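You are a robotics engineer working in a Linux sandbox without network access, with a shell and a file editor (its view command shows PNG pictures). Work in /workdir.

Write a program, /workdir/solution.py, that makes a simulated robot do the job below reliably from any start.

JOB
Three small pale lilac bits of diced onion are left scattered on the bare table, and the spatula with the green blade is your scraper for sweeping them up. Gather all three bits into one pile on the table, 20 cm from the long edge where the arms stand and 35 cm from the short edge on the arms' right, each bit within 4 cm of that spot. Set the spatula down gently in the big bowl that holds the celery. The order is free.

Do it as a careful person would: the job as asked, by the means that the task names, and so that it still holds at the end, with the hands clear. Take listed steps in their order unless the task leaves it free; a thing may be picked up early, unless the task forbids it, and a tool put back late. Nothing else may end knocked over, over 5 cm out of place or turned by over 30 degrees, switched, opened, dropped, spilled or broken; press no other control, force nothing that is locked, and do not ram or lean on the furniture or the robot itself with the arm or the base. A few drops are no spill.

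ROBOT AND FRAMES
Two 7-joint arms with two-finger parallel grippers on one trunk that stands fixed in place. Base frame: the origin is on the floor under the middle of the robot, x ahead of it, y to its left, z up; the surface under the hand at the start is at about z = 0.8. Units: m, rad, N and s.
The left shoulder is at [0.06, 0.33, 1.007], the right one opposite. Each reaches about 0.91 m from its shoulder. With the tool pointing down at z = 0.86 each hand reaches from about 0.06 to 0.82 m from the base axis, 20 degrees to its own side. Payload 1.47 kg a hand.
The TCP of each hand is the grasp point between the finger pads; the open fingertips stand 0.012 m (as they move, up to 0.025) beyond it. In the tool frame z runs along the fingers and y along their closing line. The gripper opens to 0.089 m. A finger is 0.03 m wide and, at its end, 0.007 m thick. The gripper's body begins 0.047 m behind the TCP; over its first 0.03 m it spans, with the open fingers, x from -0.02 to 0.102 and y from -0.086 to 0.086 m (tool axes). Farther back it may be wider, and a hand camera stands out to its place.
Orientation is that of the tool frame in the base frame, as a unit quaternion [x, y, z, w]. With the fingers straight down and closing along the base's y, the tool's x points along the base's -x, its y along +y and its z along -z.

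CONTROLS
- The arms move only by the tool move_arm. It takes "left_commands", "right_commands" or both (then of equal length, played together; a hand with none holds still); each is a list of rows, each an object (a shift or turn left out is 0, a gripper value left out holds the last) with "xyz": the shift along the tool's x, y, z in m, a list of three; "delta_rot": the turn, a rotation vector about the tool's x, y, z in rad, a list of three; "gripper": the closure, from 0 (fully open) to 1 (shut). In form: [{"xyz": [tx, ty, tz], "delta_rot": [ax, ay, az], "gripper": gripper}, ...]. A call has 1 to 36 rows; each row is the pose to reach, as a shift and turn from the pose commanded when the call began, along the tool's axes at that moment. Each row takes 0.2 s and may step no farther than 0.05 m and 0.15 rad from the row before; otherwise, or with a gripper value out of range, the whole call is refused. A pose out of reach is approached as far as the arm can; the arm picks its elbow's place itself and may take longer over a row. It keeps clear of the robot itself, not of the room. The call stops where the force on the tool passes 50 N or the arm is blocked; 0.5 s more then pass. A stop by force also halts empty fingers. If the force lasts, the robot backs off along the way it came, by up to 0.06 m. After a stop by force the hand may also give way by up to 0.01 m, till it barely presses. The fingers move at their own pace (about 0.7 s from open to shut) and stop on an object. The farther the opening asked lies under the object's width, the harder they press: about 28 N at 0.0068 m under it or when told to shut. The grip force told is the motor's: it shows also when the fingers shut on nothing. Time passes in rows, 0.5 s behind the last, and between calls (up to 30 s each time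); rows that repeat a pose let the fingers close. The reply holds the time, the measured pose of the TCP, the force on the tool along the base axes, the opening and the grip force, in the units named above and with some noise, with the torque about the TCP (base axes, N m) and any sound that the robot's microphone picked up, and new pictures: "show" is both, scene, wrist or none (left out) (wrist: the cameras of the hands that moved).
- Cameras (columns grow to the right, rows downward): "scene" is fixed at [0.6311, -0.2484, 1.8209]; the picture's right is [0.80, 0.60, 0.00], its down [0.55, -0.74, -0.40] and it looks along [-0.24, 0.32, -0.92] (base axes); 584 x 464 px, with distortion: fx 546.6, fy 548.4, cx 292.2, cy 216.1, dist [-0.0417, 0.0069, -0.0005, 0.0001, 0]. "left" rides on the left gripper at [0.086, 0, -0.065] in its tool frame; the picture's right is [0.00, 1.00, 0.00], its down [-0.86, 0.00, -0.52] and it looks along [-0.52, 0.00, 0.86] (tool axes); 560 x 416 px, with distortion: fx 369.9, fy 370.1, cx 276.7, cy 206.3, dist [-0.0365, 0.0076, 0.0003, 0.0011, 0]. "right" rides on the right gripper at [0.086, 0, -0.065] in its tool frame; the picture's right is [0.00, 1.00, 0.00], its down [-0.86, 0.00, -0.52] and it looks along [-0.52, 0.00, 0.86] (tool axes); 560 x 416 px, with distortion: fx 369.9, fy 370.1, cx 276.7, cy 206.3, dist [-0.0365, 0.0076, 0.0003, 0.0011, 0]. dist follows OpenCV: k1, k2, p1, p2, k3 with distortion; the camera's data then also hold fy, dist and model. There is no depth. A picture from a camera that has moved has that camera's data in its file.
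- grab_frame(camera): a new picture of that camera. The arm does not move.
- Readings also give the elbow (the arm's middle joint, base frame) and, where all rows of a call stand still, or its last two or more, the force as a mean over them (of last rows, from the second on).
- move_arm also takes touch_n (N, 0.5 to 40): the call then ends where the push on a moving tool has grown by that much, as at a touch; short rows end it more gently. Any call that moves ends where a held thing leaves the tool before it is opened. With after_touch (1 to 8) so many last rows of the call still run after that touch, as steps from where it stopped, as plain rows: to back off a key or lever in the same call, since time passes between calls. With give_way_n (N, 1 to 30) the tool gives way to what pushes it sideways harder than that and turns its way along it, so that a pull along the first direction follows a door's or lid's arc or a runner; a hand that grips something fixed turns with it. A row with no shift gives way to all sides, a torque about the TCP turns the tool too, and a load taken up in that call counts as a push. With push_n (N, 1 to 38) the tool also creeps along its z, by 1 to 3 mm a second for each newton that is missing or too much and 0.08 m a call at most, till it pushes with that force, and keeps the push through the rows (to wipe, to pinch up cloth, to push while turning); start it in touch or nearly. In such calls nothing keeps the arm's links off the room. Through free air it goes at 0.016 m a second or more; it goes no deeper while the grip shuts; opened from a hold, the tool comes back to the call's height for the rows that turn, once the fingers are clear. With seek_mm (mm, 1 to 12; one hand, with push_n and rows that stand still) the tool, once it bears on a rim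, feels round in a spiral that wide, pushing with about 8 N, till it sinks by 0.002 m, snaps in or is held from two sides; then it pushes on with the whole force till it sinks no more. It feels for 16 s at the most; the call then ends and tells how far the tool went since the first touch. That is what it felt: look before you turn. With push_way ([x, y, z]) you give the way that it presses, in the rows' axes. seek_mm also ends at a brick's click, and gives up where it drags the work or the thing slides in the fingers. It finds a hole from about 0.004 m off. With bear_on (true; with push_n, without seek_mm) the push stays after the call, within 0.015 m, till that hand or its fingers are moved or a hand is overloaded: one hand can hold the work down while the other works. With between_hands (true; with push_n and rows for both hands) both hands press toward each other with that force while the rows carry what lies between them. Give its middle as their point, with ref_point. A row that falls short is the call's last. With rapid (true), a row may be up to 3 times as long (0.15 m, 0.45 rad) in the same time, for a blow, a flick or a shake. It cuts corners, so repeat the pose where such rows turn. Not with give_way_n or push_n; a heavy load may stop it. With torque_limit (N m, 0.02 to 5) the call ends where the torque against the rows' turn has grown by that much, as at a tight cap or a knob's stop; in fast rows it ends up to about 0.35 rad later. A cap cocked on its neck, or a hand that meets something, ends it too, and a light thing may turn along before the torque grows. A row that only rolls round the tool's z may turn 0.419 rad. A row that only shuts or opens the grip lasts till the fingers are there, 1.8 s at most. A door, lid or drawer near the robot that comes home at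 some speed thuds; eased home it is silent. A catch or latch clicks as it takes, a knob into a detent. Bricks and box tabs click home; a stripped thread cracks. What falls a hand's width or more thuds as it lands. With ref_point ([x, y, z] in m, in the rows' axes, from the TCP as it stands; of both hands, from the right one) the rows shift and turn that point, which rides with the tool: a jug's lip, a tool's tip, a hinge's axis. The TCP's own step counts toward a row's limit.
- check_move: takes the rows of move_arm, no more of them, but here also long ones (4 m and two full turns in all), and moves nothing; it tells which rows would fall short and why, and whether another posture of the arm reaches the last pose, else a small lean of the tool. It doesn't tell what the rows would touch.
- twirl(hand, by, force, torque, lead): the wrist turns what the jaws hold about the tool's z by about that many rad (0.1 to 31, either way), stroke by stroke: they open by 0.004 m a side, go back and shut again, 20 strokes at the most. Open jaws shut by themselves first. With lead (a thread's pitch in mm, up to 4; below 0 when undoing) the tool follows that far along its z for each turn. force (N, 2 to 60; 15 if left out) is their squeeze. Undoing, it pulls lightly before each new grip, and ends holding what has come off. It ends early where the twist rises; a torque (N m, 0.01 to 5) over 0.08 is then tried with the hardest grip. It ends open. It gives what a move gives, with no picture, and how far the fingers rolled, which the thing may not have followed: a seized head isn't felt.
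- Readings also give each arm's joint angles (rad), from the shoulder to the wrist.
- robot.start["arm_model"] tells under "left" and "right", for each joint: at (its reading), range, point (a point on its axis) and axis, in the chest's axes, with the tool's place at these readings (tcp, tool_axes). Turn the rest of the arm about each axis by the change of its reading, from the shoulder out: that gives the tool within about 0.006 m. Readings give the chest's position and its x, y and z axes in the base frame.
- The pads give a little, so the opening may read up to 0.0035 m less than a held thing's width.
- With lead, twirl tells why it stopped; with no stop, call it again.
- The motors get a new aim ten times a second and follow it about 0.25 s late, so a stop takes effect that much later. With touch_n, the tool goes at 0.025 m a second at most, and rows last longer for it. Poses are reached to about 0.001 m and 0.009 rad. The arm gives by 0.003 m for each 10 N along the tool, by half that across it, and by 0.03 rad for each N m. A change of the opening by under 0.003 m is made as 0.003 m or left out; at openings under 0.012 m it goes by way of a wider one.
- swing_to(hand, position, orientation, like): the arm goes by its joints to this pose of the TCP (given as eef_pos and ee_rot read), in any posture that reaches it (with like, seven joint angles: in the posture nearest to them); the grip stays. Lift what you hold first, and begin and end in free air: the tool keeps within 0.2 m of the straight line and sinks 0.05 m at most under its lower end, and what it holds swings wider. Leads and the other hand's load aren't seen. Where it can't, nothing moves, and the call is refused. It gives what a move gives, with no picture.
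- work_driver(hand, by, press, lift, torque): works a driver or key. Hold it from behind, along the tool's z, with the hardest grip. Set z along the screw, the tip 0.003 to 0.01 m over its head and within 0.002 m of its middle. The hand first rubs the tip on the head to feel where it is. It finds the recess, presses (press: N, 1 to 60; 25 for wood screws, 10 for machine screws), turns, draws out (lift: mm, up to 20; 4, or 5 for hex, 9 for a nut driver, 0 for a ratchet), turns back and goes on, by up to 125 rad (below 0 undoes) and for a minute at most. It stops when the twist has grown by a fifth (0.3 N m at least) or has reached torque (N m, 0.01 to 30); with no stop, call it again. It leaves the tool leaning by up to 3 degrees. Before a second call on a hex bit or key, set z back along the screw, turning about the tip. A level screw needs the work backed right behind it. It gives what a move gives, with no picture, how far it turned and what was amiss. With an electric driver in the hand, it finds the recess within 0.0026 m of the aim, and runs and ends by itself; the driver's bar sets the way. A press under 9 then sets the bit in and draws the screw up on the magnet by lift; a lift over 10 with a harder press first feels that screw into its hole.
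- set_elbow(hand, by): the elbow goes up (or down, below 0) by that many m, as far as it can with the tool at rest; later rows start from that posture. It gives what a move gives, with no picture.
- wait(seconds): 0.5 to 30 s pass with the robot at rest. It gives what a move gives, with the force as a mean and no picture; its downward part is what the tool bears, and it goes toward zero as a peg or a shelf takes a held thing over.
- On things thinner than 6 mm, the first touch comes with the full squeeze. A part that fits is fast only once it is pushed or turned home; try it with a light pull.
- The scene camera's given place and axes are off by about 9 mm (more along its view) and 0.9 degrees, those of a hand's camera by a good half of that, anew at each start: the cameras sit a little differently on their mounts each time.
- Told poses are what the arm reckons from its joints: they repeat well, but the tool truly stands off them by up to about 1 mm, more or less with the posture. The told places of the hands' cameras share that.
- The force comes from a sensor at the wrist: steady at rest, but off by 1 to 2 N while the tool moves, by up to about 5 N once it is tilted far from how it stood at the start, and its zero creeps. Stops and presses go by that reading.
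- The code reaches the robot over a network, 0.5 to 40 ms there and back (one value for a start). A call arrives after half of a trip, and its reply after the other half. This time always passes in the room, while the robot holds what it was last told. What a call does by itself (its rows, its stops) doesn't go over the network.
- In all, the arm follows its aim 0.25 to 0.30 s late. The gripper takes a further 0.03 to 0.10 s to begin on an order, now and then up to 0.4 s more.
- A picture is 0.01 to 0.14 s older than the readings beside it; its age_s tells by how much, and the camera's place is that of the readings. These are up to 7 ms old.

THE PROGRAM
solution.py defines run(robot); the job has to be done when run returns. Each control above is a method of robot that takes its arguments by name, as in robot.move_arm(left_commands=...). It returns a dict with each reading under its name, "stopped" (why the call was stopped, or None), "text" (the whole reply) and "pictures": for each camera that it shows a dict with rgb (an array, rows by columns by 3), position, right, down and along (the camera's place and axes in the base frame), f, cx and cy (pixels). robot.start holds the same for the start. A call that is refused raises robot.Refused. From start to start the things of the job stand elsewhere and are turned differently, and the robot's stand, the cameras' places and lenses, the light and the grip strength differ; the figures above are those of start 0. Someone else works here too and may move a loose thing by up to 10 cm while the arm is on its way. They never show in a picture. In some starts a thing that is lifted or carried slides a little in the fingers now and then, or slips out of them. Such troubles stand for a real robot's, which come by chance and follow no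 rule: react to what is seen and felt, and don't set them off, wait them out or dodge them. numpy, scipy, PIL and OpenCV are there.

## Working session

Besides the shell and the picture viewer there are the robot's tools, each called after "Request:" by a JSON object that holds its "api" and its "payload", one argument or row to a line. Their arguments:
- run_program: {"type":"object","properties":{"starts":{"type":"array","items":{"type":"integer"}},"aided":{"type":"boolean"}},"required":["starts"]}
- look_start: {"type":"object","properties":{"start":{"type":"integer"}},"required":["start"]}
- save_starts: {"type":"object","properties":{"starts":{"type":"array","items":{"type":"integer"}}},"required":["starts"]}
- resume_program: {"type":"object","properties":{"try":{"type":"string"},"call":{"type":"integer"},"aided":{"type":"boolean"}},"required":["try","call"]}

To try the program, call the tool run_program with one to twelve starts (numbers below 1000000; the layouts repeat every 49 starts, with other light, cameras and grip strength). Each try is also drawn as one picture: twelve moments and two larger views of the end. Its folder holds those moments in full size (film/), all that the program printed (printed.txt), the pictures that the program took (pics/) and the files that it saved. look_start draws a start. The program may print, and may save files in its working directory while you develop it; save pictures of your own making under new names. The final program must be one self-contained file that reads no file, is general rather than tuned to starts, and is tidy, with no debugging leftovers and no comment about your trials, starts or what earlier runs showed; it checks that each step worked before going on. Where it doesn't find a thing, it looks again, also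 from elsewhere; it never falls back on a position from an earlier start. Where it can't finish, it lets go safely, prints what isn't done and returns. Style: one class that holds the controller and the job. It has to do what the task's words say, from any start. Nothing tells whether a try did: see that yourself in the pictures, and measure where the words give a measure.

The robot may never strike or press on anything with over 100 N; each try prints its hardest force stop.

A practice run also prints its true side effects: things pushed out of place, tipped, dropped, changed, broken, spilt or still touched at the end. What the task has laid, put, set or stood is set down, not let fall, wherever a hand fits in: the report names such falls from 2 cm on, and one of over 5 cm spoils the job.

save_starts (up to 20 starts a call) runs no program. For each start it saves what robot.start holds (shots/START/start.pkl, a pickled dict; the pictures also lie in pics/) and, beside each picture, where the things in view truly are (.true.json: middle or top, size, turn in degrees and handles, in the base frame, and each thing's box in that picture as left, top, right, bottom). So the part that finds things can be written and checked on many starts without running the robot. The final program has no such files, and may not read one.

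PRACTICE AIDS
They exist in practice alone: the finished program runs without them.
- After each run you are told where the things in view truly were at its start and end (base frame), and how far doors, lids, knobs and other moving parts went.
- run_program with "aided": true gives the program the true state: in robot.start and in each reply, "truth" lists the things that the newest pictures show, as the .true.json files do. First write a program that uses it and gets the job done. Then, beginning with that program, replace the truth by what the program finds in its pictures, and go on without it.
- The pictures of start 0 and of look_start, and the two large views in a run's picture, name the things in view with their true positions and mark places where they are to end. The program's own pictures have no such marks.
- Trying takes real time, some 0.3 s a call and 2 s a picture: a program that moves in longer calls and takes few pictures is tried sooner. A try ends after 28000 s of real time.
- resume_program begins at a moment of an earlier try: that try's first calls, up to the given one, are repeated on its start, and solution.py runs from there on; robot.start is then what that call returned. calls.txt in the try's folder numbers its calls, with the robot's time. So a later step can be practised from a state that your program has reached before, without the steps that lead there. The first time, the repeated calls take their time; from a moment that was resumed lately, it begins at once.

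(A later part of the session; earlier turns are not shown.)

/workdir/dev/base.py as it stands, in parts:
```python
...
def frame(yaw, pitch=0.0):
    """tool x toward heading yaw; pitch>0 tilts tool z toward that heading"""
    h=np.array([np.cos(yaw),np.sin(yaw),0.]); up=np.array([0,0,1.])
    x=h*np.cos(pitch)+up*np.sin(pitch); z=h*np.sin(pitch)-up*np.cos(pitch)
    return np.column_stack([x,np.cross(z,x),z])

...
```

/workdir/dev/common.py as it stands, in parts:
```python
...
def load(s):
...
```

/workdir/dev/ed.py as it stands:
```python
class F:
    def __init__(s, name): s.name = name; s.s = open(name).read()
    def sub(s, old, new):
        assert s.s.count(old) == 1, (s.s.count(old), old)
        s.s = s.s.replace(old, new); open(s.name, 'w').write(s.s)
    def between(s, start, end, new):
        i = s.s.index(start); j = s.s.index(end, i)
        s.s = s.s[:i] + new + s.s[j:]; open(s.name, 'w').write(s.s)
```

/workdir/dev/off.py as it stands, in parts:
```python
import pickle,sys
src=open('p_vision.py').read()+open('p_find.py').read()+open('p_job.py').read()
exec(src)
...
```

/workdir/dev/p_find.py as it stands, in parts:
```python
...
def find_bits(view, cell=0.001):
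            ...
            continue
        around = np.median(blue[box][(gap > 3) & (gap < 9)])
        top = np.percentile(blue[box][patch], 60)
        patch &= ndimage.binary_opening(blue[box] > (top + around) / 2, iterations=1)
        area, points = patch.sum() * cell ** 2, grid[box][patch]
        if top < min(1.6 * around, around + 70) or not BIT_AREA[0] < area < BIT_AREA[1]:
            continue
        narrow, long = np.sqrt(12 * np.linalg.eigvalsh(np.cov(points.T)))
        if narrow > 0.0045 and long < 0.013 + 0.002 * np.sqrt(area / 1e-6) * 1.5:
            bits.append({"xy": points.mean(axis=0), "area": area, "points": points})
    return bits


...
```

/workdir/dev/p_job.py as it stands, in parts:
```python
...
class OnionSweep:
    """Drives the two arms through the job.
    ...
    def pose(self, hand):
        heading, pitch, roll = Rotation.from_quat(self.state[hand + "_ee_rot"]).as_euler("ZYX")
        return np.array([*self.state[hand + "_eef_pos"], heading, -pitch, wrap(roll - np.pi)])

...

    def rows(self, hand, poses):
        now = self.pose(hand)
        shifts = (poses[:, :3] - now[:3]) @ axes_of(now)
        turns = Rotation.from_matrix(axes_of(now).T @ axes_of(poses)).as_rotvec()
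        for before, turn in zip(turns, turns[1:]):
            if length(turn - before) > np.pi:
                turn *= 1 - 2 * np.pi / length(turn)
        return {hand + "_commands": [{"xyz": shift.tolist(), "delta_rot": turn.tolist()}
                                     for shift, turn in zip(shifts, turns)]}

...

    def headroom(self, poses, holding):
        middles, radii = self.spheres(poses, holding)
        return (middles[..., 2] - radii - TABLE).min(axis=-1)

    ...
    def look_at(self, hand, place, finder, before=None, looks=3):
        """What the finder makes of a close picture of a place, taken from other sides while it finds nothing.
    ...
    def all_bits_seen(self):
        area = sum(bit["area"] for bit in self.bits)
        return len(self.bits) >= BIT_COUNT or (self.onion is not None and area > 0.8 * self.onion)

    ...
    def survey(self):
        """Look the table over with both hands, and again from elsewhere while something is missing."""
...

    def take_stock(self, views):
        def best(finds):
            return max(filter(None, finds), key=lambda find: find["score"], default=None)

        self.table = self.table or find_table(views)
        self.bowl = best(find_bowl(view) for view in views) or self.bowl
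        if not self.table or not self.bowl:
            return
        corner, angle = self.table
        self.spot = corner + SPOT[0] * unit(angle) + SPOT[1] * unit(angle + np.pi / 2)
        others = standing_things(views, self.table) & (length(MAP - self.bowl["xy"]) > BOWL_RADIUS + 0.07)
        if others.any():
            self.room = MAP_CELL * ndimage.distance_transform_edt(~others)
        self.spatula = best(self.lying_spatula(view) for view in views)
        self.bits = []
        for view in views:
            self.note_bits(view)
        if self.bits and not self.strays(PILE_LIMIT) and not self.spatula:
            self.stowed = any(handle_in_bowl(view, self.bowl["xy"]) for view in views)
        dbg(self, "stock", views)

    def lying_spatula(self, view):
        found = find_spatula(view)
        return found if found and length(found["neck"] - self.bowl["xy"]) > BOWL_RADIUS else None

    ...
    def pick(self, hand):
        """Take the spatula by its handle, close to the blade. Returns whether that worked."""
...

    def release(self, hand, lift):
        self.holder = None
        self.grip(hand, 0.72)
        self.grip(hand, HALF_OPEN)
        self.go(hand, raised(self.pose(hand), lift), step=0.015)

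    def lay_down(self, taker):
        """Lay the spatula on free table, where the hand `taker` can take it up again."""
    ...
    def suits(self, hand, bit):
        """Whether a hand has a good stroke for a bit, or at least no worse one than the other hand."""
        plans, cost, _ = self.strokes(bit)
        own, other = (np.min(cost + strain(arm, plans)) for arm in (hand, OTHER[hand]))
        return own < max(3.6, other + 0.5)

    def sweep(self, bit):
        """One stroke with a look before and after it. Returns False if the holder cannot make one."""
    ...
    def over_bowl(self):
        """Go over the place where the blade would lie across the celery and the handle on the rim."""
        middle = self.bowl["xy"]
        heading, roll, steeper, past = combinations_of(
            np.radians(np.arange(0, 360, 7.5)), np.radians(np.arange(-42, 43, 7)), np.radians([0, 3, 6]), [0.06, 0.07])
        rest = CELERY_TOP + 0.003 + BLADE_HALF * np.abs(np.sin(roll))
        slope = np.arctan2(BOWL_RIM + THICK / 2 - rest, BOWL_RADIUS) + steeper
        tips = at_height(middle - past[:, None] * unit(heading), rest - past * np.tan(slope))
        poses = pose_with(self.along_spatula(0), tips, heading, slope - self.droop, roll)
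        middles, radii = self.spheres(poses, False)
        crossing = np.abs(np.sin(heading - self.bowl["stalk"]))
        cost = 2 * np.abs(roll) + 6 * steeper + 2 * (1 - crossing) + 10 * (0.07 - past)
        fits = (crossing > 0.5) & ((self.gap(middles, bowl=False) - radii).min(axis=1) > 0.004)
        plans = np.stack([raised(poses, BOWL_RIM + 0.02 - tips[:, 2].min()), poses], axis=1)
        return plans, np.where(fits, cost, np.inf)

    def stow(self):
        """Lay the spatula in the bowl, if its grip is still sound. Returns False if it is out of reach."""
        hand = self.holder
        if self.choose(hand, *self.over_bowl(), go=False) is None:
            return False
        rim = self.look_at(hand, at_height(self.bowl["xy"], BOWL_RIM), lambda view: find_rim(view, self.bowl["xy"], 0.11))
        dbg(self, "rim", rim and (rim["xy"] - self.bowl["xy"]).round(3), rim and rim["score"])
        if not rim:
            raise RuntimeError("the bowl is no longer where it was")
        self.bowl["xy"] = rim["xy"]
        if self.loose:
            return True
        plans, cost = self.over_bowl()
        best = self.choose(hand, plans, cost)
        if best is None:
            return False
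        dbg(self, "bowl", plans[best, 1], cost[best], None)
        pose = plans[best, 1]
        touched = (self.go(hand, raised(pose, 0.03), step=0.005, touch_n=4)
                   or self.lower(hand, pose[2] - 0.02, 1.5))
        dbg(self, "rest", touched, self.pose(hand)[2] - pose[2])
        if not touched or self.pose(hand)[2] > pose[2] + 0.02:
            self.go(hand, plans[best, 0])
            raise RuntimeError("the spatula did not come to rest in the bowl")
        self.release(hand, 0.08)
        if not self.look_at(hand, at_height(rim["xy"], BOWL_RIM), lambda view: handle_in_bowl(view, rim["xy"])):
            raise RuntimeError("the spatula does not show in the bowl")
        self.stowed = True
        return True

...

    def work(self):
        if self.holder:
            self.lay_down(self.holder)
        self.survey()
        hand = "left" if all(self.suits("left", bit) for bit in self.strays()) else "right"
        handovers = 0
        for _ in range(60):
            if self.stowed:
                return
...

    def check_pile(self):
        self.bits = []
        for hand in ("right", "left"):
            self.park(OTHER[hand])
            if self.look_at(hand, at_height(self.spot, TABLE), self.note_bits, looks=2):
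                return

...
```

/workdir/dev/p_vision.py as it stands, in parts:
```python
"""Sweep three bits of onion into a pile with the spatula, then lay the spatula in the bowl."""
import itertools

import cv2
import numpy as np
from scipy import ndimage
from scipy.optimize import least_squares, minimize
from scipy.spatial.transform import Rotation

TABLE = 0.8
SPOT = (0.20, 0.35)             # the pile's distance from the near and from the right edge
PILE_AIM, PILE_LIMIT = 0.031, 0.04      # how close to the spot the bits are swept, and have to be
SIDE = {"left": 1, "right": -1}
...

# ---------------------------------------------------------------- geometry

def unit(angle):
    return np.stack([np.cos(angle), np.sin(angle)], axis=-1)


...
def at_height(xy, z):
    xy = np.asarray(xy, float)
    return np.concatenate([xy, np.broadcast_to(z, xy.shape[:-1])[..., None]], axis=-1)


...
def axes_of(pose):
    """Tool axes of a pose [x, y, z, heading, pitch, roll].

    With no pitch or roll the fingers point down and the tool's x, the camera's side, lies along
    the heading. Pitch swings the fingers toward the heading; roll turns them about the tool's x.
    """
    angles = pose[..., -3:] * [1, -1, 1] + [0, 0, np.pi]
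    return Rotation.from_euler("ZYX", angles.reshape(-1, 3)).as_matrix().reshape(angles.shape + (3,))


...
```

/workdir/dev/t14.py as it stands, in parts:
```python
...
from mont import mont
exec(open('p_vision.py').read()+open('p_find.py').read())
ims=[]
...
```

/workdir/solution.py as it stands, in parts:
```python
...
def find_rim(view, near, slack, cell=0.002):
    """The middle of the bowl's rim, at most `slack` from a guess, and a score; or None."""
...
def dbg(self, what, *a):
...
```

View /workdir/runs/029_start111/film.png

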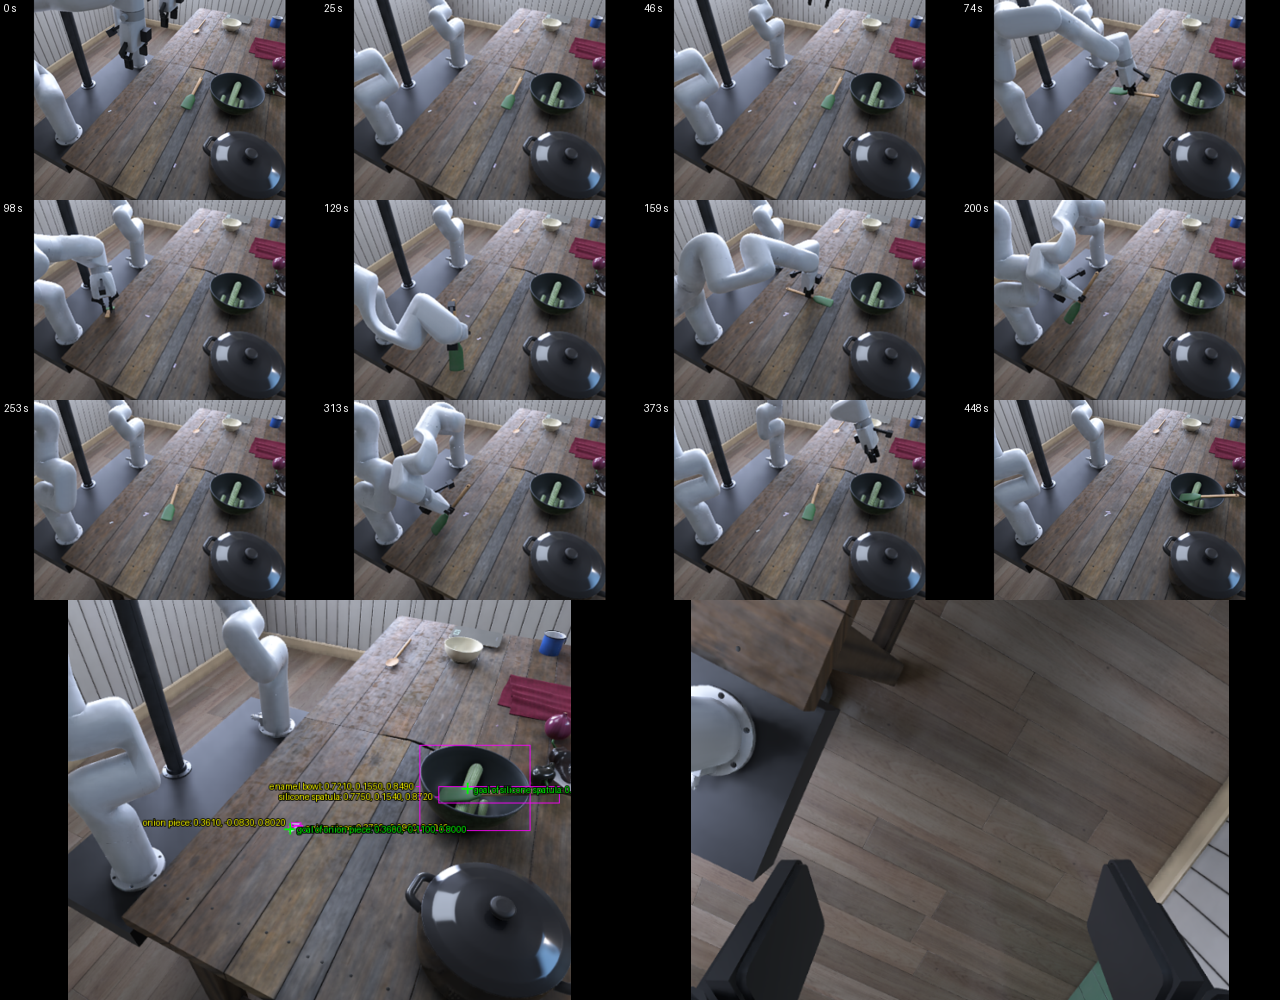

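```bash
cd /workdir/dev; ls ../runs/029_start111/film | tail -4; cat > endv.py <<'EOF'
import pickle,sys,glob,cv2,numpy as np
tiles=[]
for r in sys.argv[1:]:
    for d in sorted(glob.glob('/workdir/runs/%s*'%r)):
        try: s=pickle.load(open(d+'/shots.pkl','rb'))
        except Exception: continue
        a=[x[2]['rgb'] for x in s[-2:]]
        t=np.hstack([cv2.resize(i,(280,208),interpolation=cv2.INTER_AREA) for i in a]).copy()
        cv2.putText(t,d.split('_start')[1],(3,15),0,0.55,(255,255,0),2)
        tiles.append(t)
while len(tiles)%3: tiles.append(tiles[0]*0)
cv2.imwrite('v.png',np.vstack([np.hstack(tiles[i:i+3]) for i in range(0,len(tiles),3)])[...,::-1])
EOF
python3 endv.py 029
```

```text
08_253s.png
09_313s.png
10_373s.png
11_448s.png
```

View /workdir/dev/v.png

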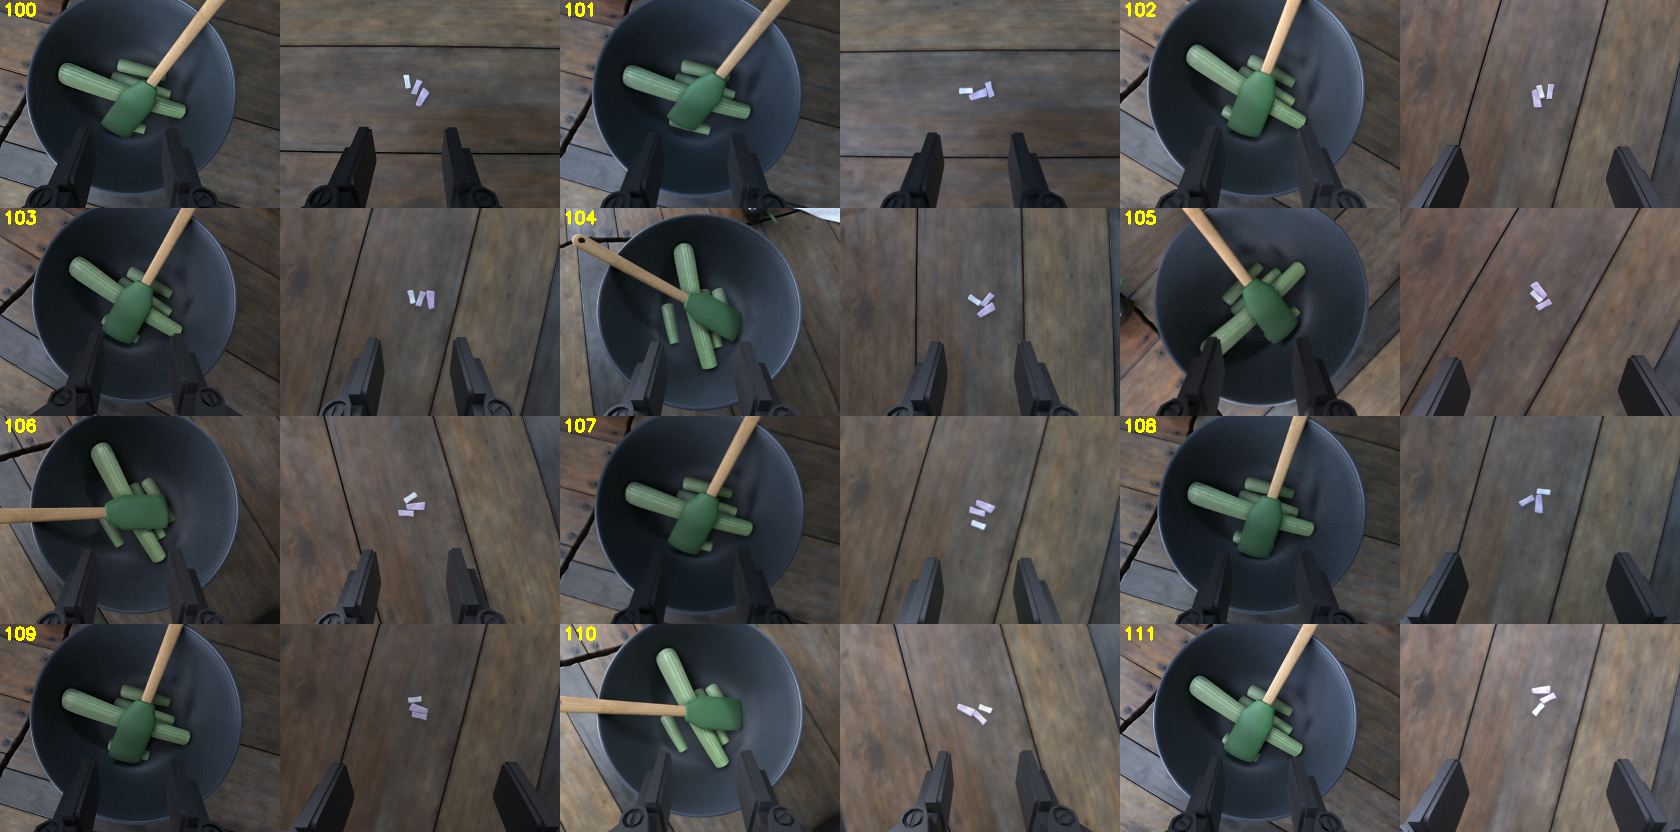

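```bash
cd /workdir/dev; python3 - <<'EOF'
import glob,re
n=0;tot=0
for f in sorted(glob.glob('/workdir/runs/0[012][0-9]_*/log.txt')):
    L=[l.rstrip() for l in open(f) if not l.startswith('  ')]
    t0=None
    for i,l in enumerate(L):
        m=re.match(r't(\d+) (\w+)',l)
        if not m: continue
        if m.group(2)=='closed': t0=int(m.group(1))
        if 'slipped' in l:
            prev=[x for x in L[:i] if ' neck ' not in x and ' elbow ' not in x][-1]
            print(f.split('/')[3], 'held', None if t0 is None else int(m.group(1))-t0, '|', prev[:60])
EOF
```

```text
019_start11 held 3 | t431 closed 0.0164 0.133 0.02 False
019_start11 held 4 | t535 closed 0.0164 0.133 0.021 False
019_start11 held 1 | t1076 closed 0.0164 0.133 0.021 False
019_start11 held 1 | t1135 closed 0.0164 0.133 0.0215 False
019_start11 held 1 | t1586 closed 0.0164 0.133 0.0205 False
019_start11 held 1 | t1693 closed 0.0164 0.133 0.0205 False
019_start11 held 3 | t2105 closed 0.0164 0.133 0.021 False
019_start11 held 3 | t2168 closed 0.0164 0.133 0.021 False
019_start11 held 4 | t2494 closed 0.0164 0.133 0.02 False
019_start11 held 1 | t3295 closed 0.0164 0.133 0.022 False
019_start14 held 1 | t136 closed 0.0164 0.133 0.018 False
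019_start14 held 4 | t348 closed 0.0164 0.133 0.018 False
019_start15 held 3 | t203 closed 0.0163 0.133 0.022 False
019_start5 held 3 | t468 closed 0.0163 0.133 0.017 False
019_start5 held 1 | t1010 closed 0.0163 0.133 0.017 False
019_start5 held 1 | t1202 closed 0.0163 0.133 0.0175 False
019_start5 held 2 | t1688 closed 0.0163 0.133 0.017 False
019_start5 held 2 | t2086 closed 0.0163 0.133 0.017 False
019_start5 held 2 | t2236 closed 0.0163 0.133 0.018 False
019_start5 held 3 | t2430 closed 0.0163 0.133 0.016 False
019_start5 held 2 | t2621 closed 0.0163 0.133 0.016 False
019_start5 held 3 | t2871 closed 0.0163 0.133 0.018 False
019_start5 held 1 | t3177 closed 0.0163 0.133 0.0165 False
019_start8 held 16 | t422 reseat 0.088
021_start12 held 39 | t700 stroke right [0.515, -0.362] len 0.16 rel 0 slope 55 co
021_start12 held 45 | t891 RES pull 55 len 0.17 miss 0.003 True
021_start29 held 44 | t242 stroke right [0.354, -0.128] len 0.05 rel -180 slope 42
021_start29 held 4 | t402 closed 0.0163 0.133 0.0185 False
021_start29 held 3 | t597 closed 0.0163 0.133 0.0195 False
021_start29 held 1 | t668 closed 0.0163 0.133 0.021 False
021_start29 held 1 | t960 closed 0.0163 0.133 0.0195 False
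021_start31 held 4 | t79 closed 0.0164 0.133 0.02 False
022_start72 held 3 | t451 closed 0.0163 0.133 0.0195 False
022_start73 held 29 | t232 stroke left [0.44, -0.133] len 0.10 rel -180 slope 42 c
022_start73 held 28 | t327 RES pull 55 len 0.07 miss 0.003 True
022_start75 held 34 | t109 RES pull 55 len 0.16 miss 0.000 True
022_start83 held 112 | t176 reseat 0.192
022_start84 held 3 | t140 closed 0.0165 0.133 0.019 False
023_start86 held 3 | t217 closed 0.0161 0.133 0.0195 False
023_start87 held 61 | t196 stroke right [0.396, -0.397] len 0.16 rel 0 slope 55 co
023_start87 held 37 | t404 trouble 58 a bit is missing
023_start88 held 2 | t297 closed 0.0164 0.133 0.0205 False
023_start92 held 3 | t73 closed 0.0164 0.133 0.022 False
023_start93 held 31 | t90 RES pull 59 len 0.12 miss 0.002 True
023_start95 held 4 | t251 closed 0.0164 0.133 0.0195 False
023_start96 held 49 | t117 RES pull 55 len 0.07 miss 0.000 True
023_start96 held 2 | t179 closed 0.0164 0.133 0.0195 False
024_start52 held 21 | t174 stroke right [0.521, -0.327] len 0.15 rel 0 slope 50 co
024_start52 held 2 | t333 closed 0.0165 0.133 0.023 False
024_start55 held 4 | t63 closed 0.016 0.133 0.019 False
024_start55 held 57 | t189 RES pull 55 len 0.15 miss 0.001 True
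024_start55 held 72 | t322 RES pull 36 len 0.11 miss 0.000 True
024_start62 held 2 | t68 closed 0.0163 0.133 0.022 False
024_start62 held 21 | t179 end [-0.0002, 0.0004, -0.0008] [0.0018, 0.0003, -0.0016
024_start65 held 4 | t63 closed 0.0161 0.133 0.0205 False
024_start68 held 72 | t239 RES pull 59 len 0.18 miss 0.000 True
024_start78 held 50 | t120 RES pull 55 len 0.04 miss 0.000 True
024_start78 held 3 | t236 closed 0.0165 0.133 0.0195 False
024_start78 held 54 | t444 RES pull 61 len 0.04 miss 0.003 True
024_start87 held 18 | t84 stroke left [0.325, -0.162] len 0.13 rel 0 slope 42 cost
024_start87 held 2 | t250 closed 0.0165 0.133 0.024 False
024_start87 held 5 | t405 closed 0.0165 0.133 0.0235 False
024_start87 held 51 | t534 stroke right [0.395, -0.396] len 0.16 rel 0 slope 48 co
024_start87 held 5 | t698 closed 0.0165 0.133 0.0185 False
029_start100 held 3 | t74 closed 0.0164 0.133 0.02 False
029_start105 held 1 | t61 closed 0.0164 0.133 0.0205 False
029_start111 held 27 | t315 reseat 0.0
```

```bash
cd /workdir; grep -h " rim " runs/02*/log.txt | sed -E 's/.*rim \[ *([-0-9.]+) +([-0-9.]+) *\].*/\1 \2/' | awk '{d=sqrt($1*$1+$2*$2); n++; if(d>m)m=d} END{print n, m}'; grep -c -e missed runs/02*/log.txt | grep -v ':0'; grep -h " rest " runs/02*/log.txt | awk '{print $3,$4}' | sort -k2 -g | sed -n '1,3p;$p'; grep -h trouble runs/02*/log.txt | cut -d' ' -f4- | sort | uniq -c
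```

```text
58 0.00632456
runs/021_start12/log.txt:18
runs/021_start20/log.txt:1
runs/021_start29/log.txt:3
runs/021_start31/log.txt:2
runs/022_start73/log.txt:1
runs/022_start77/log.txt:1
runs/023_start86/log.txt:1
runs/023_start87/log.txt:1
runs/023_start89/log.txt:1
runs/023_start91/log.txt:1
runs/024_start87/log.txt:1
runs/029_start106/log.txt:1
runs/029_start108/log.txt:1
runs/029_start110/log.txt:1
True -0.0142
True -0.0136
True -0.0135
True 0.0122
      2 a bit is missing
      7 it found no way there; nothing moved
      1 neither hand can reach the spatula
      3 the fingers did not get hold of the spatula
      9 the left hand did not get there: out of reach
      1 the right hand did not get there: out of reach
      8 the spatula is no longer where it was
     43 the spatula slipped out of the fingers
```

```bash
cd /workdir/dev; python3 - <<'EOF'
from ed import F
f=F('p_find.py')
v=F('p_vision.py')
j=F('p_job.py')
v.sub('''PILE_AIM, PILE_LIMIT''','''EDGE_ROUNDING = 0.003           # the table's rounded edge shows this far inside its true side
PILE_AIM, PILE_LIMIT''')
v.sub('SPOT = (0.20, 0.35)             #','SPOT = np.array([0.20, 0.35])   #')
j.sub('''        self.spot = corner + SPOT[0] * unit(angle) + SPOT[1] * unit(angle + np.pi / 2)
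''','''        self.spot = corner + (SPOT - EDGE_ROUNDING) @ unit(np.array([angle, angle + np.pi / 2]))
''')
f.sub("long < 0.013 + 0.002 * np.sqrt(area / 1e-6) * 1.5","long < 0.013 + 3 * np.sqrt(area)")
EOF
cat > mkfinal.sh <<'EOF'
cd /workdir/dev && cat p_vision.py p_find.py p_job.py | grep -v '^ *dbg(self' > ../solution.py && python3 -c "exec(open('../solution.py').read())" && ! grep -n dbg ../solution.py
EOF
sh mkfinal.sh; cd ..; wc -l solution.py; awk 'length>120{print FILENAME": "FNR": "length}' solution.py; python3 -m pyflakes solution.py 2>&1 | head; python3 - <<'EOF'
import ast,re,collections
s=open('/workdir/solution.py').read(); t=ast.parse(s)
names=set()
for n in ast.walk(t):
    if isinstance(n,ast.FunctionDef): names.add(n.name)
for n in t.body:
    if isinstance(n,ast.Assign):
        for x in ast.walk(n.targets[0]):
            if isinstance(x,ast.Name): names.add(x.id)
for n in sorted(names):
    if len(re.findall(r'\b'+n+r'\b',s))<2: print('unused',n)
for fn in ast.walk(t):
    if isinstance(fn,ast.FunctionDef):
        st={x.id for x in ast.walk(fn) if isinstance(x,ast.Name) and isinstance(x.ctx,ast.Store)}|{a.arg for a in fn.args.args}
        ld={x.id for x in ast.walk(fn) if isinstance(x,ast.Name) and isinstance(x.ctx,ast.Load)}
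        if st-ld-{'_'}: print(fn.name,st-ld)
EOF
```

```text
1120 solution.py
solution.py: 1032: 122
python3.13: No module named pyflakes
unused __init__
```

```bash
cd /workdir/dev; python3 - <<'EOF'
from ed import F
v=F('p_vision.py')
j=F('p_job.py')
v.sub('''"""Sweep three bits of onion into a pile with the spatula, then lay the spatula in the bowl."""
''','''"""Sweep three bits of onion into a pile with the spatula, then lay the spatula in the bowl.

The hand cameras find the table's edges, the bits, the spatula and the bowl. One hand takes the
spatula by its handle and sweeps one bit at a time, with a look before and after each stroke. The
spatula passes to the other hand by way of the table when that hand is better placed.

A pose is [x, y, z, heading, pitch, roll] of a hand's TCP in the base frame. Units: m, rad, N.
"""
''')
v.sub('''    """Tool axes of a pose [x, y, z, heading, pitch, roll].
''','''    """The tool axes of a pose.
''')
v.between('TABLE = 0.8','# ---------------------------------------------------------------- geometry','''# The job
TABLE = 0.8
SPOT = np.array([0.20, 0.35])           # the pile's distance from the near and from the right edge
EDGE_ROUNDING = 0.003                   # the table's rounded edge shows this far inside its true side
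PILE_AIM, PILE_LIMIT = 0.031, 0.04      # how close to the spot the bits are swept, and have to be

# The robot
SIDE = {"left": 1, "right": -1}
OTHER = {"left": "right", "right": "left"}
CAMERA = np.array([0.086, 0.0, -0.065])
SIGHT = np.array([-0.45, 0.0, 0.89])    # a line of sight well clear of the fingers, in the tool frame
SHOULDER = {hand: np.array([0.06, 0.33 * side, 1.007]) for hand, side in SIDE.items()}
UPPER_ARM, FOREARM, FOREARM_KINK, WRIST_OFFSET, WRIST = 0.298, 0.351, 0.222, 0.076, 0.247
STRETCH, TWIST, ACROSS = (0.13, 0.645), 3.0, 1.55
EASY_JOINTS = [-1.3, -0.4, 0, 1.9, 0, 1.6, -1.8]
FINGERTIP = 0.0235                      # how far the nearly shut fingers stand beyond the TCP
HALF_OPEN = 0.5
POSTS = [((0.06, 0.33), 0.065), ((0.06, -0.33), 0.065), ((0.0, 0.0), 0.045)]
HOUSING_RADIUS, HOUSING_BOTTOM = 0.145, 0.95    # what a shoulder's housing sweeps as it turns
HAND_SPHERES = np.array([[0, 0.022, 0.004, 0.02], [0, -0.022, 0.004, 0.02], [0, 0.035, -0.03, 0.025],
                         [0, -0.035, -0.03, 0.025], [0, 0.045, -0.065, 0.03], [0, -0.045, -0.065, 0.03],
                         [0.08, 0, -0.075, 0.036], [0, 0, -0.11, 0.05], [0, 0, -0.17, 0.055],
                         [0, 0, -0.24, 0.06], [0, 0, -0.3, 0.06]])
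BETWEEN_HANDS = np.array([0.42, 0.05])  # both hands reach well here
SURVEY = {"left": [(0.42, 0.14), (0.66, 0.16), (0.56, 0.42), (0.30, 0.36)],     # where the cameras look from
          "right": [(0.30, -0.06), (0.44, -0.2), (0.64, -0.08), (0.58, -0.36), (0.44, -0.46), (0.28, -0.38)]}

# The things
BIT_COUNT = 3
BIT_AREA = (60e-6, 700e-6)              # from the smallest bit to all three in a heap
BLADE, BLADE_HALF, HANDLE_HALF, LENGTH, THICK = 0.108, 0.027, 0.0085, 0.272, 0.013
REACHES = [0.133, 0.143, 0.16, 0.18]    # where the handle may be taken, measured from the tip
NECK_SEEN = 0.113                       # from the tip to where the green seems to begin in the hand
BLADE_LEVEL = 0.02                      # the held blade's place along the fingers
BOWL_RADIUS, BOWL_RIM = 0.127, TABLE + 0.099
CELERY_TOP = TABLE + 0.05
TALL = TABLE + 0.175                    # height allowed for whatever else stands on the table


''')
j.sub('''    def rows(self, hand, poses):
''','''    def rows(self, hand, poses):
        """The poses as the rows of one call."""
''')
j.sub('''    def headroom(self, poses, holding):
''','''    def headroom(self, poses, holding):
        """How far the lowest part is above the table."""
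''')
j.sub('''    def take_stock(self, views):
''','''    def take_stock(self, views):
        """Find the spot and all things anew."""
''')
j.sub('''    def lying_spatula(self, view):
''','''    def lying_spatula(self, view):
        """The spatula on the table, outside the bowl; or None."""
''')
j.sub('''    def release(self, hand, lift):
''','''    def release(self, hand, lift):
        """Ease the fingers open, then rise."""
''')
j.sub('''        rim = self.look_at(hand, at_height(self.bowl["xy"], BOWL_RIM), lambda view: find_rim(view, self.bowl["xy"], 0.11))
''','''        middle = self.bowl["xy"]
        rim = self.look_at(hand, at_height(middle, BOWL_RIM), lambda view: find_rim(view, middle, 0.11))
''')
j.between('    def work(self):','    def check_pile(self):','''    def advance(self, choosy):
        """Sweep a stray bit or, with none left, stow the spatula. Returns False if the holder cannot."""
        strays = self.strays()
        if strays:
            return any(self.sweep(bit) for bit in strays if not choosy or self.suits(self.holder, bit))
        if not self.all_bits_seen() and self.searches < 2:
            self.searches += 1
            raise RuntimeError("a bit is missing")
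        return self.stow()

    def work(self):
        """Look the table over and do whatever is left of the job."""
        if self.holder:
            self.lay_down(self.holder)
        self.survey()
        hand = "left" if all(self.suits("left", bit) for bit in self.strays()) else "right"
        handovers = 0
        for _ in range(60):
            if self.stowed:
                return
            if not self.holder:
                if not (self.pick(hand) or self.pick(OTHER[hand])):
                    raise RuntimeError("neither hand got hold of the spatula")
            elif self.loose:
                dbg(self, "reseat", self.droop)
                hand = self.holder
                self.lay_down(hand)
            elif self.advance(choosy=handovers < 2):
                handovers = 0
            elif handovers < 4:
                hand, handovers = OTHER[self.holder], handovers + 1
                dbg(self, "handover")
                self.lay_down(hand)
            else:
                raise RuntimeError("neither hand can go on")
        raise RuntimeError("the work is not getting on")

''')
j.sub('''    def check_pile(self):
''','''    def check_pile(self):
        """Take a last close look at the spot."""
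''')
EOF
sh mkfinal.sh; cd ..; awk 'length>120{print FILENAME": "FNR": "length}' solution.py; sed -n '/the whole job/,$p' solution.py; grep -n -i -e "start [0-9]" -e trial -e debug -e "open(" -e pickle solution.py
```

```text
    # ------------------------------------------------------------ the whole job

    def advance(self, choosy):
        """Sweep a stray bit or, with none left, stow the spatula. Returns False if the holder cannot."""
        strays = self.strays()
        if strays:
            return any(self.sweep(bit) for bit in strays if not choosy or self.suits(self.holder, bit))
        if not self.all_bits_seen() and self.searches < 2:
            self.searches += 1
            raise RuntimeError("a bit is missing")
        return self.stow()

    def work(self):
        """Look the table over and do whatever is left of the job."""
        if self.holder:
            self.lay_down(self.holder)
        self.survey()
        hand = "left" if all(self.suits("left", bit) for bit in self.strays()) else "right"
        handovers = 0
        for _ in range(60):
            if self.stowed:
                return
            if not self.holder:
                if not (self.pick(hand) or self.pick(OTHER[hand])):
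                    raise RuntimeError("neither hand got hold of the spatula")
            elif self.loose:
                hand = self.holder
                self.lay_down(hand)
            elif self.advance(choosy=handovers < 2):
                handovers = 0
            elif handovers < 4:
                hand, handovers = OTHER[self.holder], handovers + 1
                self.lay_down(hand)
            else:
                raise RuntimeError("neither hand can go on")
        raise RuntimeError("the work is not getting on")

    def check_pile(self):
        """Take a last close look at the spot."""
        self.bits = []
        for hand in ("right", "left"):
            self.park(OTHER[hand])
            if self.look_at(hand, at_height(self.spot, TABLE), self.note_bits, looks=2):
                return

    def attempt(self, step, *arguments):
        """Run a step. Returns whether it went without trouble."""
        try:
            step(*arguments)
            return True
        except (RuntimeError, self.robot.Refused) as trouble:
            print("Trouble:", trouble)
            return False

    def run(self):
        for _ in range(20):
            if self.setbacks > 5 or self.attempt(self.work):
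                break
            self.setbacks += 1
        if self.holder:
            self.attempt(self.lay_down, self.holder)
        if self.spot is not None:
            self.attempt(self.check_pile)
        for hand in SIDE:
            self.attempt(self.park, hand)
        if self.strays(PILE_LIMIT) or not self.all_bits_seen():
            print("Not done: not all three bits are seen at the spot.")
        if not self.stowed:
            print("Not done: the spatula is not in the bowl.")


def run(robot):
    OnionSweep(robot).run()
```

```bash
cd /workdir; cp solution.py dev/final_a.py; grep -E " (rim|bowl|rest) " runs/029_start102/log.txt | tail -3; tail -32 runs/029_start102/calls.txt | head -22 | tr '\n' ';'
cat > /tmp/tail.py <<'EOF'

def run(robot):
    hand = [h for h in SIDE if 0.01 < robot.start[h + "_opening"] < 0.02][0]
    robot.move_arm(**{hand + "_commands": [{"gripper": 0.5}]})
    r = robot.move_arm(left_commands=[{}], right_commands=[{}], show="both")
    robot.start = r
    OnionSweep(robot).run()
EOF
cd dev; cat p_vision.py p_find.py p_job.py p_dbg.py /tmp/tail.py > ../solution.py
```

```text
t133 rim [0. 0.] 0.4254
t136 bowl [7.0, 22.0, 0.0] 0.03 None
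t146 rest True -0.001
87 112.5 s move_arm;88 115.4 s move_arm;89 116.3 s move_arm;90 120.7 s move_arm;91 121.9 s move_arm;92 121.9 s check_move;93 123.9 s move_arm;94 123.9 s grab_frame;95 124.0 s check_move;96 124.1 s check_move;97 128.5 s move_arm;98 132.6 s move_arm;99 132.7 s grab_frame;100 132.8 s check_move;101 136.1 s move_arm;102 139.7 s move_arm;103 144.5 s move_arm;104 146.4 s move_arm;105 147.3 s move_arm;106 148.3 s move_arm;107 150.1 s move_arm;108 150.1 s check_move;
```

Request:
{"api": "resume_program", "payload": {
  "try": "029_start102",
  "call": 101
}}

```text
start 102: the program ran to its end; ended at 309 s after 126 calls; force stops 0; side effects: scraper was dropped, not set down; picture: runs/030_start102/film.png
truly, at the start (base frame, m): silicone spatula middle [0.37, 0.279, 0.806], turned -26.0 degrees; onion piece middle [0.48, 0.011, 0.801], turned -42.0 degrees; plank table top [0.72, 0.46, 0.8], turned -90.0 degrees; onion piece middle [0.535, -0.092, 0.801], turned 130.0 degrees; onion piece middle [0.449, -0.058, 0.802], turned 121.0 degrees; enamel bowl middle [0.721, 0.156, 0.849], turned -90.0 degrees
truly, at the end (base frame, m): silicone spatula middle [0.772, 0.15, 0.869], turned -164.0 degrees; onion piece middle [0.363, -0.106, 0.801], turned -75.0 degrees; onion piece middle [0.374, -0.102, 0.801], turned 117.0 degrees; onion piece middle [0.361, -0.116, 0.802], turned 147.0 degrees; enamel bowl middle [0.721, 0.156, 0.849], turned -90.0 degrees
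Not done: not all three bits are seen at the spot.
ok spot [0.356, -0.112] shots 32 share 0.00 far 0.023
```

```bash
cd /workdir; sh dev/mkfinal.sh; cmp solution.py dev/final_a.py && md5sum solution.py
```

```text
dbd863329ff05329701ac793e9455837  solution.py
```

Request:
{"api": "run_program", "payload": {
  "starts": [112,113,114,115,116,117,118,119,120,121,122,123]
}}

```text
start 112: the program ran to its end; ended at 262 s after 190 calls; force stops 0; side effects: none; picture: runs/031_start112/film.png
truly, at the start (base frame, m): silicone spatula middle [0.431, 0.05, 0.806], turned -93.0 degrees; onion piece middle [0.579, 0.018, 0.801], turned 73.0 degrees; onion piece middle [0.357, -0.273, 0.801], turned 168.0 degrees; onion piece middle [0.515, 0.001, 0.802], turned 167.0 degrees; enamel bowl middle [0.771, 0.155, 0.849], turned -90.0 degrees
truly, at the end (base frame, m): silicone spatula middle [0.826, 0.145, 0.873], turned 174.0 degrees; onion piece middle [0.421, -0.111, 0.801], turned 115.0 degrees; onion piece middle [0.405, -0.122, 0.801], turned -178.0 degrees; onion piece middle [0.418, -0.119, 0.802], turned 155.0 degrees; enamel bowl middle [0.771, 0.155, 0.849], turned -90.0 degrees
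Trouble: the spatula slipped out of the fingers

start 113: the program ran to its end; ended at 328 s after 211 calls; force stops 0; side effects: none; picture: runs/031_start113/film.png
truly, at the start (base frame, m): silicone spatula middle [0.335, 0.349, 0.806], turned -94.0 degrees; onion piece middle [0.39, 0.203, 0.801], turned -152.0 degrees; plank table top [0.77, 0.51, 0.8], turned -90.0 degrees; onion piece middle [0.321, -0.295, 0.801], turned -17.0 degrees; onion piece middle [0.588, -0.224, 0.802], turned -138.0 degrees; enamel bowl middle [0.771, 0.205, 0.849], turned -90.0 degrees
truly, at the end (base frame, m): silicone spatula middle [0.823, 0.203, 0.871], turned -179.0 degrees; plank table top [0.77, 0.51, 0.8], turned -90.0 degrees; onion piece middle [0.408, -0.067, 0.802], turned -88.0 degrees; enamel bowl middle [0.771, 0.205, 0.849], turned -90.0 degrees

start 114: the program ran to its end; ended at 313 s after 216 calls; force stops 0; side effects: none; picture: runs/031_start114/film.png
truly, at the start (base frame, m): silicone spatula middle [0.354, 0.385, 0.806], turned -158.0 degrees; plank table top [0.77, 0.46, 0.8], turned -90.0 degrees; onion piece middle [0.275, -0.4, 0.801], turned 110.0 degrees; onion piece middle [0.598, 0.094, 0.802], turned 94.0 degrees; enamel bowl middle [0.771, 0.155, 0.849], turned -90.0 degrees
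truly, at the end (base frame, m): silicone spatula middle [0.823, 0.145, 0.871], turned 174.0 degrees; plank table top [0.77, 0.46, 0.8], turned -90.0 degrees; onion piece middle [0.419, -0.108, 0.802], turned 154.0 degrees; enamel bowl middle [0.771, 0.155, 0.849], turned -90.0 degrees

start 115: the program ran to its end; ended at 276 s after 200 calls; force stops 0; side effects: none; picture: runs/031_start115/film.png
truly, at the start (base frame, m): silicone spatula middle [0.496, 0.082, 0.806], turned -143.0 degrees; onion piece middle [0.411, 0.193, 0.801], turned 91.0 degrees; plank table top [0.77, 0.51, 0.8], turned -90.0 degrees; onion piece middle [0.236, -0.271, 0.801], turned -33.0 degrees; onion piece middle [0.471, -0.137, 0.802], turned -65.0 degrees; enamel bowl middle [0.771, 0.205, 0.849], turned -90.0 degrees
truly, at the end (base frame, m): silicone spatula middle [0.824, 0.203, 0.872], turned -180.0 degrees; onion piece middle [0.408, -0.054, 0.801], turned 49.0 degrees; plank table top [0.77, 0.51, 0.8], turned -90.0 degrees; onion piece middle [0.4, -0.063, 0.801], turned -25.0 degrees; onion piece middle [0.418, -0.059, 0.802], turned -115.0 degrees; enamel bowl middle [0.771, 0.205, 0.849], turned -90.0 degrees

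start 116: the program ran to its end; ended at 208 s after 143 calls; force stops 0; side effects: none; picture: runs/031_start116/film.png
truly, at the start (base frame, m): silicone spatula middle [0.384, 0.344, 0.806], turned -23.0 degrees; onion piece middle [0.413, 0.192, 0.801], turned 104.0 degrees; onion piece middle [0.471, -0.268, 0.802], turned -152.0 degrees; enamel bowl middle [0.721, 0.105, 0.849], turned -90.0 degrees; celery stick middle [0.67, 0.105, 0.808], turned -92.0 degrees; celery stick middle [0.718, 0.117, 0.838], turned -92.0 degrees
truly, at the end (base frame, m): silicone spatula middle [0.774, 0.098, 0.872], turned 173.0 degrees; onion piece middle [0.359, -0.17, 0.802], turned -156.0 degrees; enamel bowl middle [0.721, 0.105, 0.849], turned -90.0 degrees

start 117: the program ran to its end; ended at 250 s after 173 calls; force stops 0; side effects: none; picture: runs/031_start117/film.png
truly, at the start (base frame, m): silicone spatula middle [0.41, 0.363, 0.806], turned 42.0 degrees; onion piece middle [0.496, -0.21, 0.801], turned -54.0 degrees; plank table top [0.72, 0.41, 0.8], turned -90.0 degrees; onion piece middle [0.435, -0.457, 0.801], turned -172.0 degrees; onion piece middle [0.557, -0.362, 0.802], turned 80.0 degrees; enamel bowl middle [0.721, 0.105, 0.849], turned -90.0 degrees
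truly, at the end (base frame, m): silicone spatula middle [0.677, 0.132, 0.869], turned -31.0 degrees; onion piece middle [0.357, -0.152, 0.801], turned -100.0 degrees; plank table top [0.72, 0.41, 0.8], turned -90.0 degrees; onion piece middle [0.356, -0.164, 0.802], turned 42.0 degrees; enamel bowl middle [0.721, 0.105, 0.849], turned -90.0 degrees

start 118: the program ran to its end; ended at 326 s after 227 calls; force stops 0; side effects: none; picture: runs/031_start118/film.png
truly, at the start (base frame, m): silicone spatula middle [0.244, 0.297, 0.806], turned -129.0 degrees; plank table top [0.72, 0.46, 0.8], turned -90.0 degrees; onion piece middle [0.382, -0.272, 0.801], turned -70.0 degrees; onion piece middle [0.429, -0.178, 0.802], turned -24.0 degrees; enamel bowl middle [0.721, 0.155, 0.849], turned -90.0 degrees
truly, at the end (base frame, m): silicone spatula middle [0.665, 0.182, 0.874], turned -24.0 degrees; onion piece middle [0.352, -0.107, 0.801], turned 133.0 degrees; plank table top [0.72, 0.46, 0.8], turned -90.0 degrees; onion piece middle [0.364, -0.115, 0.801], turned -135.0 degrees; onion piece middle [0.368, -0.099, 0.802], turned -91.0 degrees; enamel bowl middle [0.721, 0.155, 0.849], turned -90.0 degrees

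start 119: the program ran to its end; ended at 238 s after 169 calls; force stops 0; side effects: none; picture: runs/031_start119/film.png
truly, at the start (base frame, m): silicone spatula middle [0.384, 0.062, 0.806], turned 116.0 degrees; onion piece middle [0.326, 0.215, 0.801], turned 37.0 degrees; plank table top [0.72, 0.51, 0.8], turned -90.0 degrees; onion piece middle [0.518, -0.322, 0.801], turned 51.0 degrees; onion piece middle [0.48, -0.257, 0.802], turned 107.0 degrees; enamel bowl middle [0.721, 0.206, 0.849], turned -90.0 degrees
truly, at the end (base frame, m): silicone spatula middle [0.686, 0.24, 0.867], turned -37.0 degrees; onion piece middle [0.351, -0.051, 0.801], turned -18.0 degrees; plank table top [0.72, 0.51, 0.8], turned -90.0 degrees; onion piece middle [0.374, -0.067, 0.801], turned 34.0 degrees; onion piece middle [0.353, -0.059, 0.802], turned 25.0 degrees; enamel bowl middle [0.721, 0.206, 0.849], turned -90.0 degrees

start 120: the program ran to its end; ended at 253 s after 174 calls; force stops 0; side effects: none; picture: runs/031_start120/film.png
truly, at the start (base frame, m): silicone spatula middle [0.419, 0.095, 0.806], turned -148.0 degrees; onion piece middle [0.512, -0.069, 0.801], turned 53.0 degrees; plank table top [0.77, 0.46, 0.8], turned -90.0 degrees; onion piece middle [0.392, -0.324, 0.801], turned -60.0 degrees; onion piece middle [0.662, -0.14, 0.802], turned 153.0 degrees; enamel bowl middle [0.771, 0.155, 0.849], turned -90.0 degrees
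truly, at the end (base frame, m): silicone spatula middle [0.819, 0.143, 0.869], turned 177.0 degrees; plank table top [0.77, 0.46, 0.8], turned -90.0 degrees; onion piece middle [0.407, -0.109, 0.801], turned -72.0 degrees; onion piece middle [0.415, -0.107, 0.802], turned 123.0 degrees; enamel bowl middle [0.771, 0.155, 0.849], turned -90.0 degrees

start 121: the program ran to its end; ended at 232 s after 157 calls; force stops 0; side effects: none; picture: runs/031_start121/film.png
truly, at the start (base frame, m): silicone spatula middle [0.468, 0.418, 0.806], turned 3.0 degrees; onion piece middle [0.377, 0.073, 0.801], turned 131.0 degrees; plank table top [0.72, 0.46, 0.8], turned -90.0 degrees; onion piece middle [0.441, -0.262, 0.801], turned 122.0 degrees; onion piece middle [0.35, -0.235, 0.802], turned -61.0 degrees; enamel bowl middle [0.721, 0.155, 0.849], turned -90.0 degrees
truly, at the end (base frame, m): silicone spatula middle [0.772, 0.158, 0.871], turned -172.0 degrees; onion piece middle [0.366, -0.114, 0.801], turned 161.0 degrees; plank table top [0.72, 0.46, 0.8], turned -90.0 degrees; onion piece middle [0.386, -0.113, 0.801], turned 110.0 degrees; onion piece middle [0.366, -0.127, 0.802], turned -9.0 degrees; enamel bowl middle [0.721, 0.155, 0.849], turned -90.0 degrees

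start 122: the program ran to its end; ended at 504 s after 365 calls; force stops 0; side effects: none; picture: runs/031_start122/film.png
truly, at the start (base frame, m): silicone spatula middle [0.352, 0.374, 0.806], turned -7.0 degrees; onion piece middle [0.327, 0.133, 0.801], turned -77.0 degrees; plank table top [0.72, 0.41, 0.8], turned -90.0 degrees; onion piece middle [0.439, -0.091, 0.801], turned -6.0 degrees; onion piece middle [0.623, -0.073, 0.802], turned -113.0 degrees; enamel bowl middle [0.721, 0.106, 0.849], turned -90.0 degrees
truly, at the end (base frame, m): silicone spatula middle [0.776, 0.103, 0.873], turned -180.0 degrees; plank table top [0.72, 0.41, 0.8], turned -90.0 degrees; onion piece middle [0.377, -0.158, 0.802], turned -133.0 degrees; enamel bowl middle [0.721, 0.106, 0.849], turned -90.0 degrees; wooden spoon middle [0.3, 0.9, 0.808], turned -90.0 degrees
Trouble: the spatula slipped out of the fingers

start 123: the program ran to its end; ended at 191 s after 128 calls; force stops 0; side effects: none; picture: runs/031_start123/film.png
truly, at the start (base frame, m): silicone spatula middle [0.476, 0.206, 0.806], turned 25.0 degrees; onion piece middle [0.536, -0.115, 0.801], turned 95.0 degrees; plank table top [0.77, 0.46, 0.8], turned -90.0 degrees; onion piece middle [0.45, -0.277, 0.801], turned -70.0 degrees; onion piece middle [0.654, -0.303, 0.802], turned 63.0 degrees; enamel bowl middle [0.771, 0.155, 0.849], turned -90.0 degrees
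truly, at the end (base frame, m): silicone spatula middle [0.74, 0.199, 0.869], turned -43.0 degrees; plank table top [0.77, 0.46, 0.8], turned -90.0 degrees; onion piece middle [0.396, -0.111, 0.801], turned -53.0 degrees; onion piece middle [0.41, -0.123, 0.802], turned 83.0 degrees; enamel bowl middle [0.771, 0.155, 0.849], turned -90.0 degrees
```

```bash
cd /workdir; ls runs/031_start113/pics | tail -6; cat runs/031_start113/pics/$(ls runs/031_start113/pics | grep json | tail -1) | head -c 700; echo; head -c 600 runs/031_start113/printed.txt
```

```text
232_left.json
232_left.png
235_left.json
235_left.png
243_right.json
243_right.png
{"position": [0.421, -0.0804, 1.0207], "right": [0.8653, 0.5012, 0.0032], "down": [0.5011, -0.8648, -0.031], "along": [-0.0128, 0.0283, -0.9995], "f": 369.9, "cx": 276.7, "cy": 206.3, "fy": 370.1, "dist": [-0.0365, 0.0076, 0.0003, 0.0011, 0], "model": "radial", "age_s": 0.027}
```

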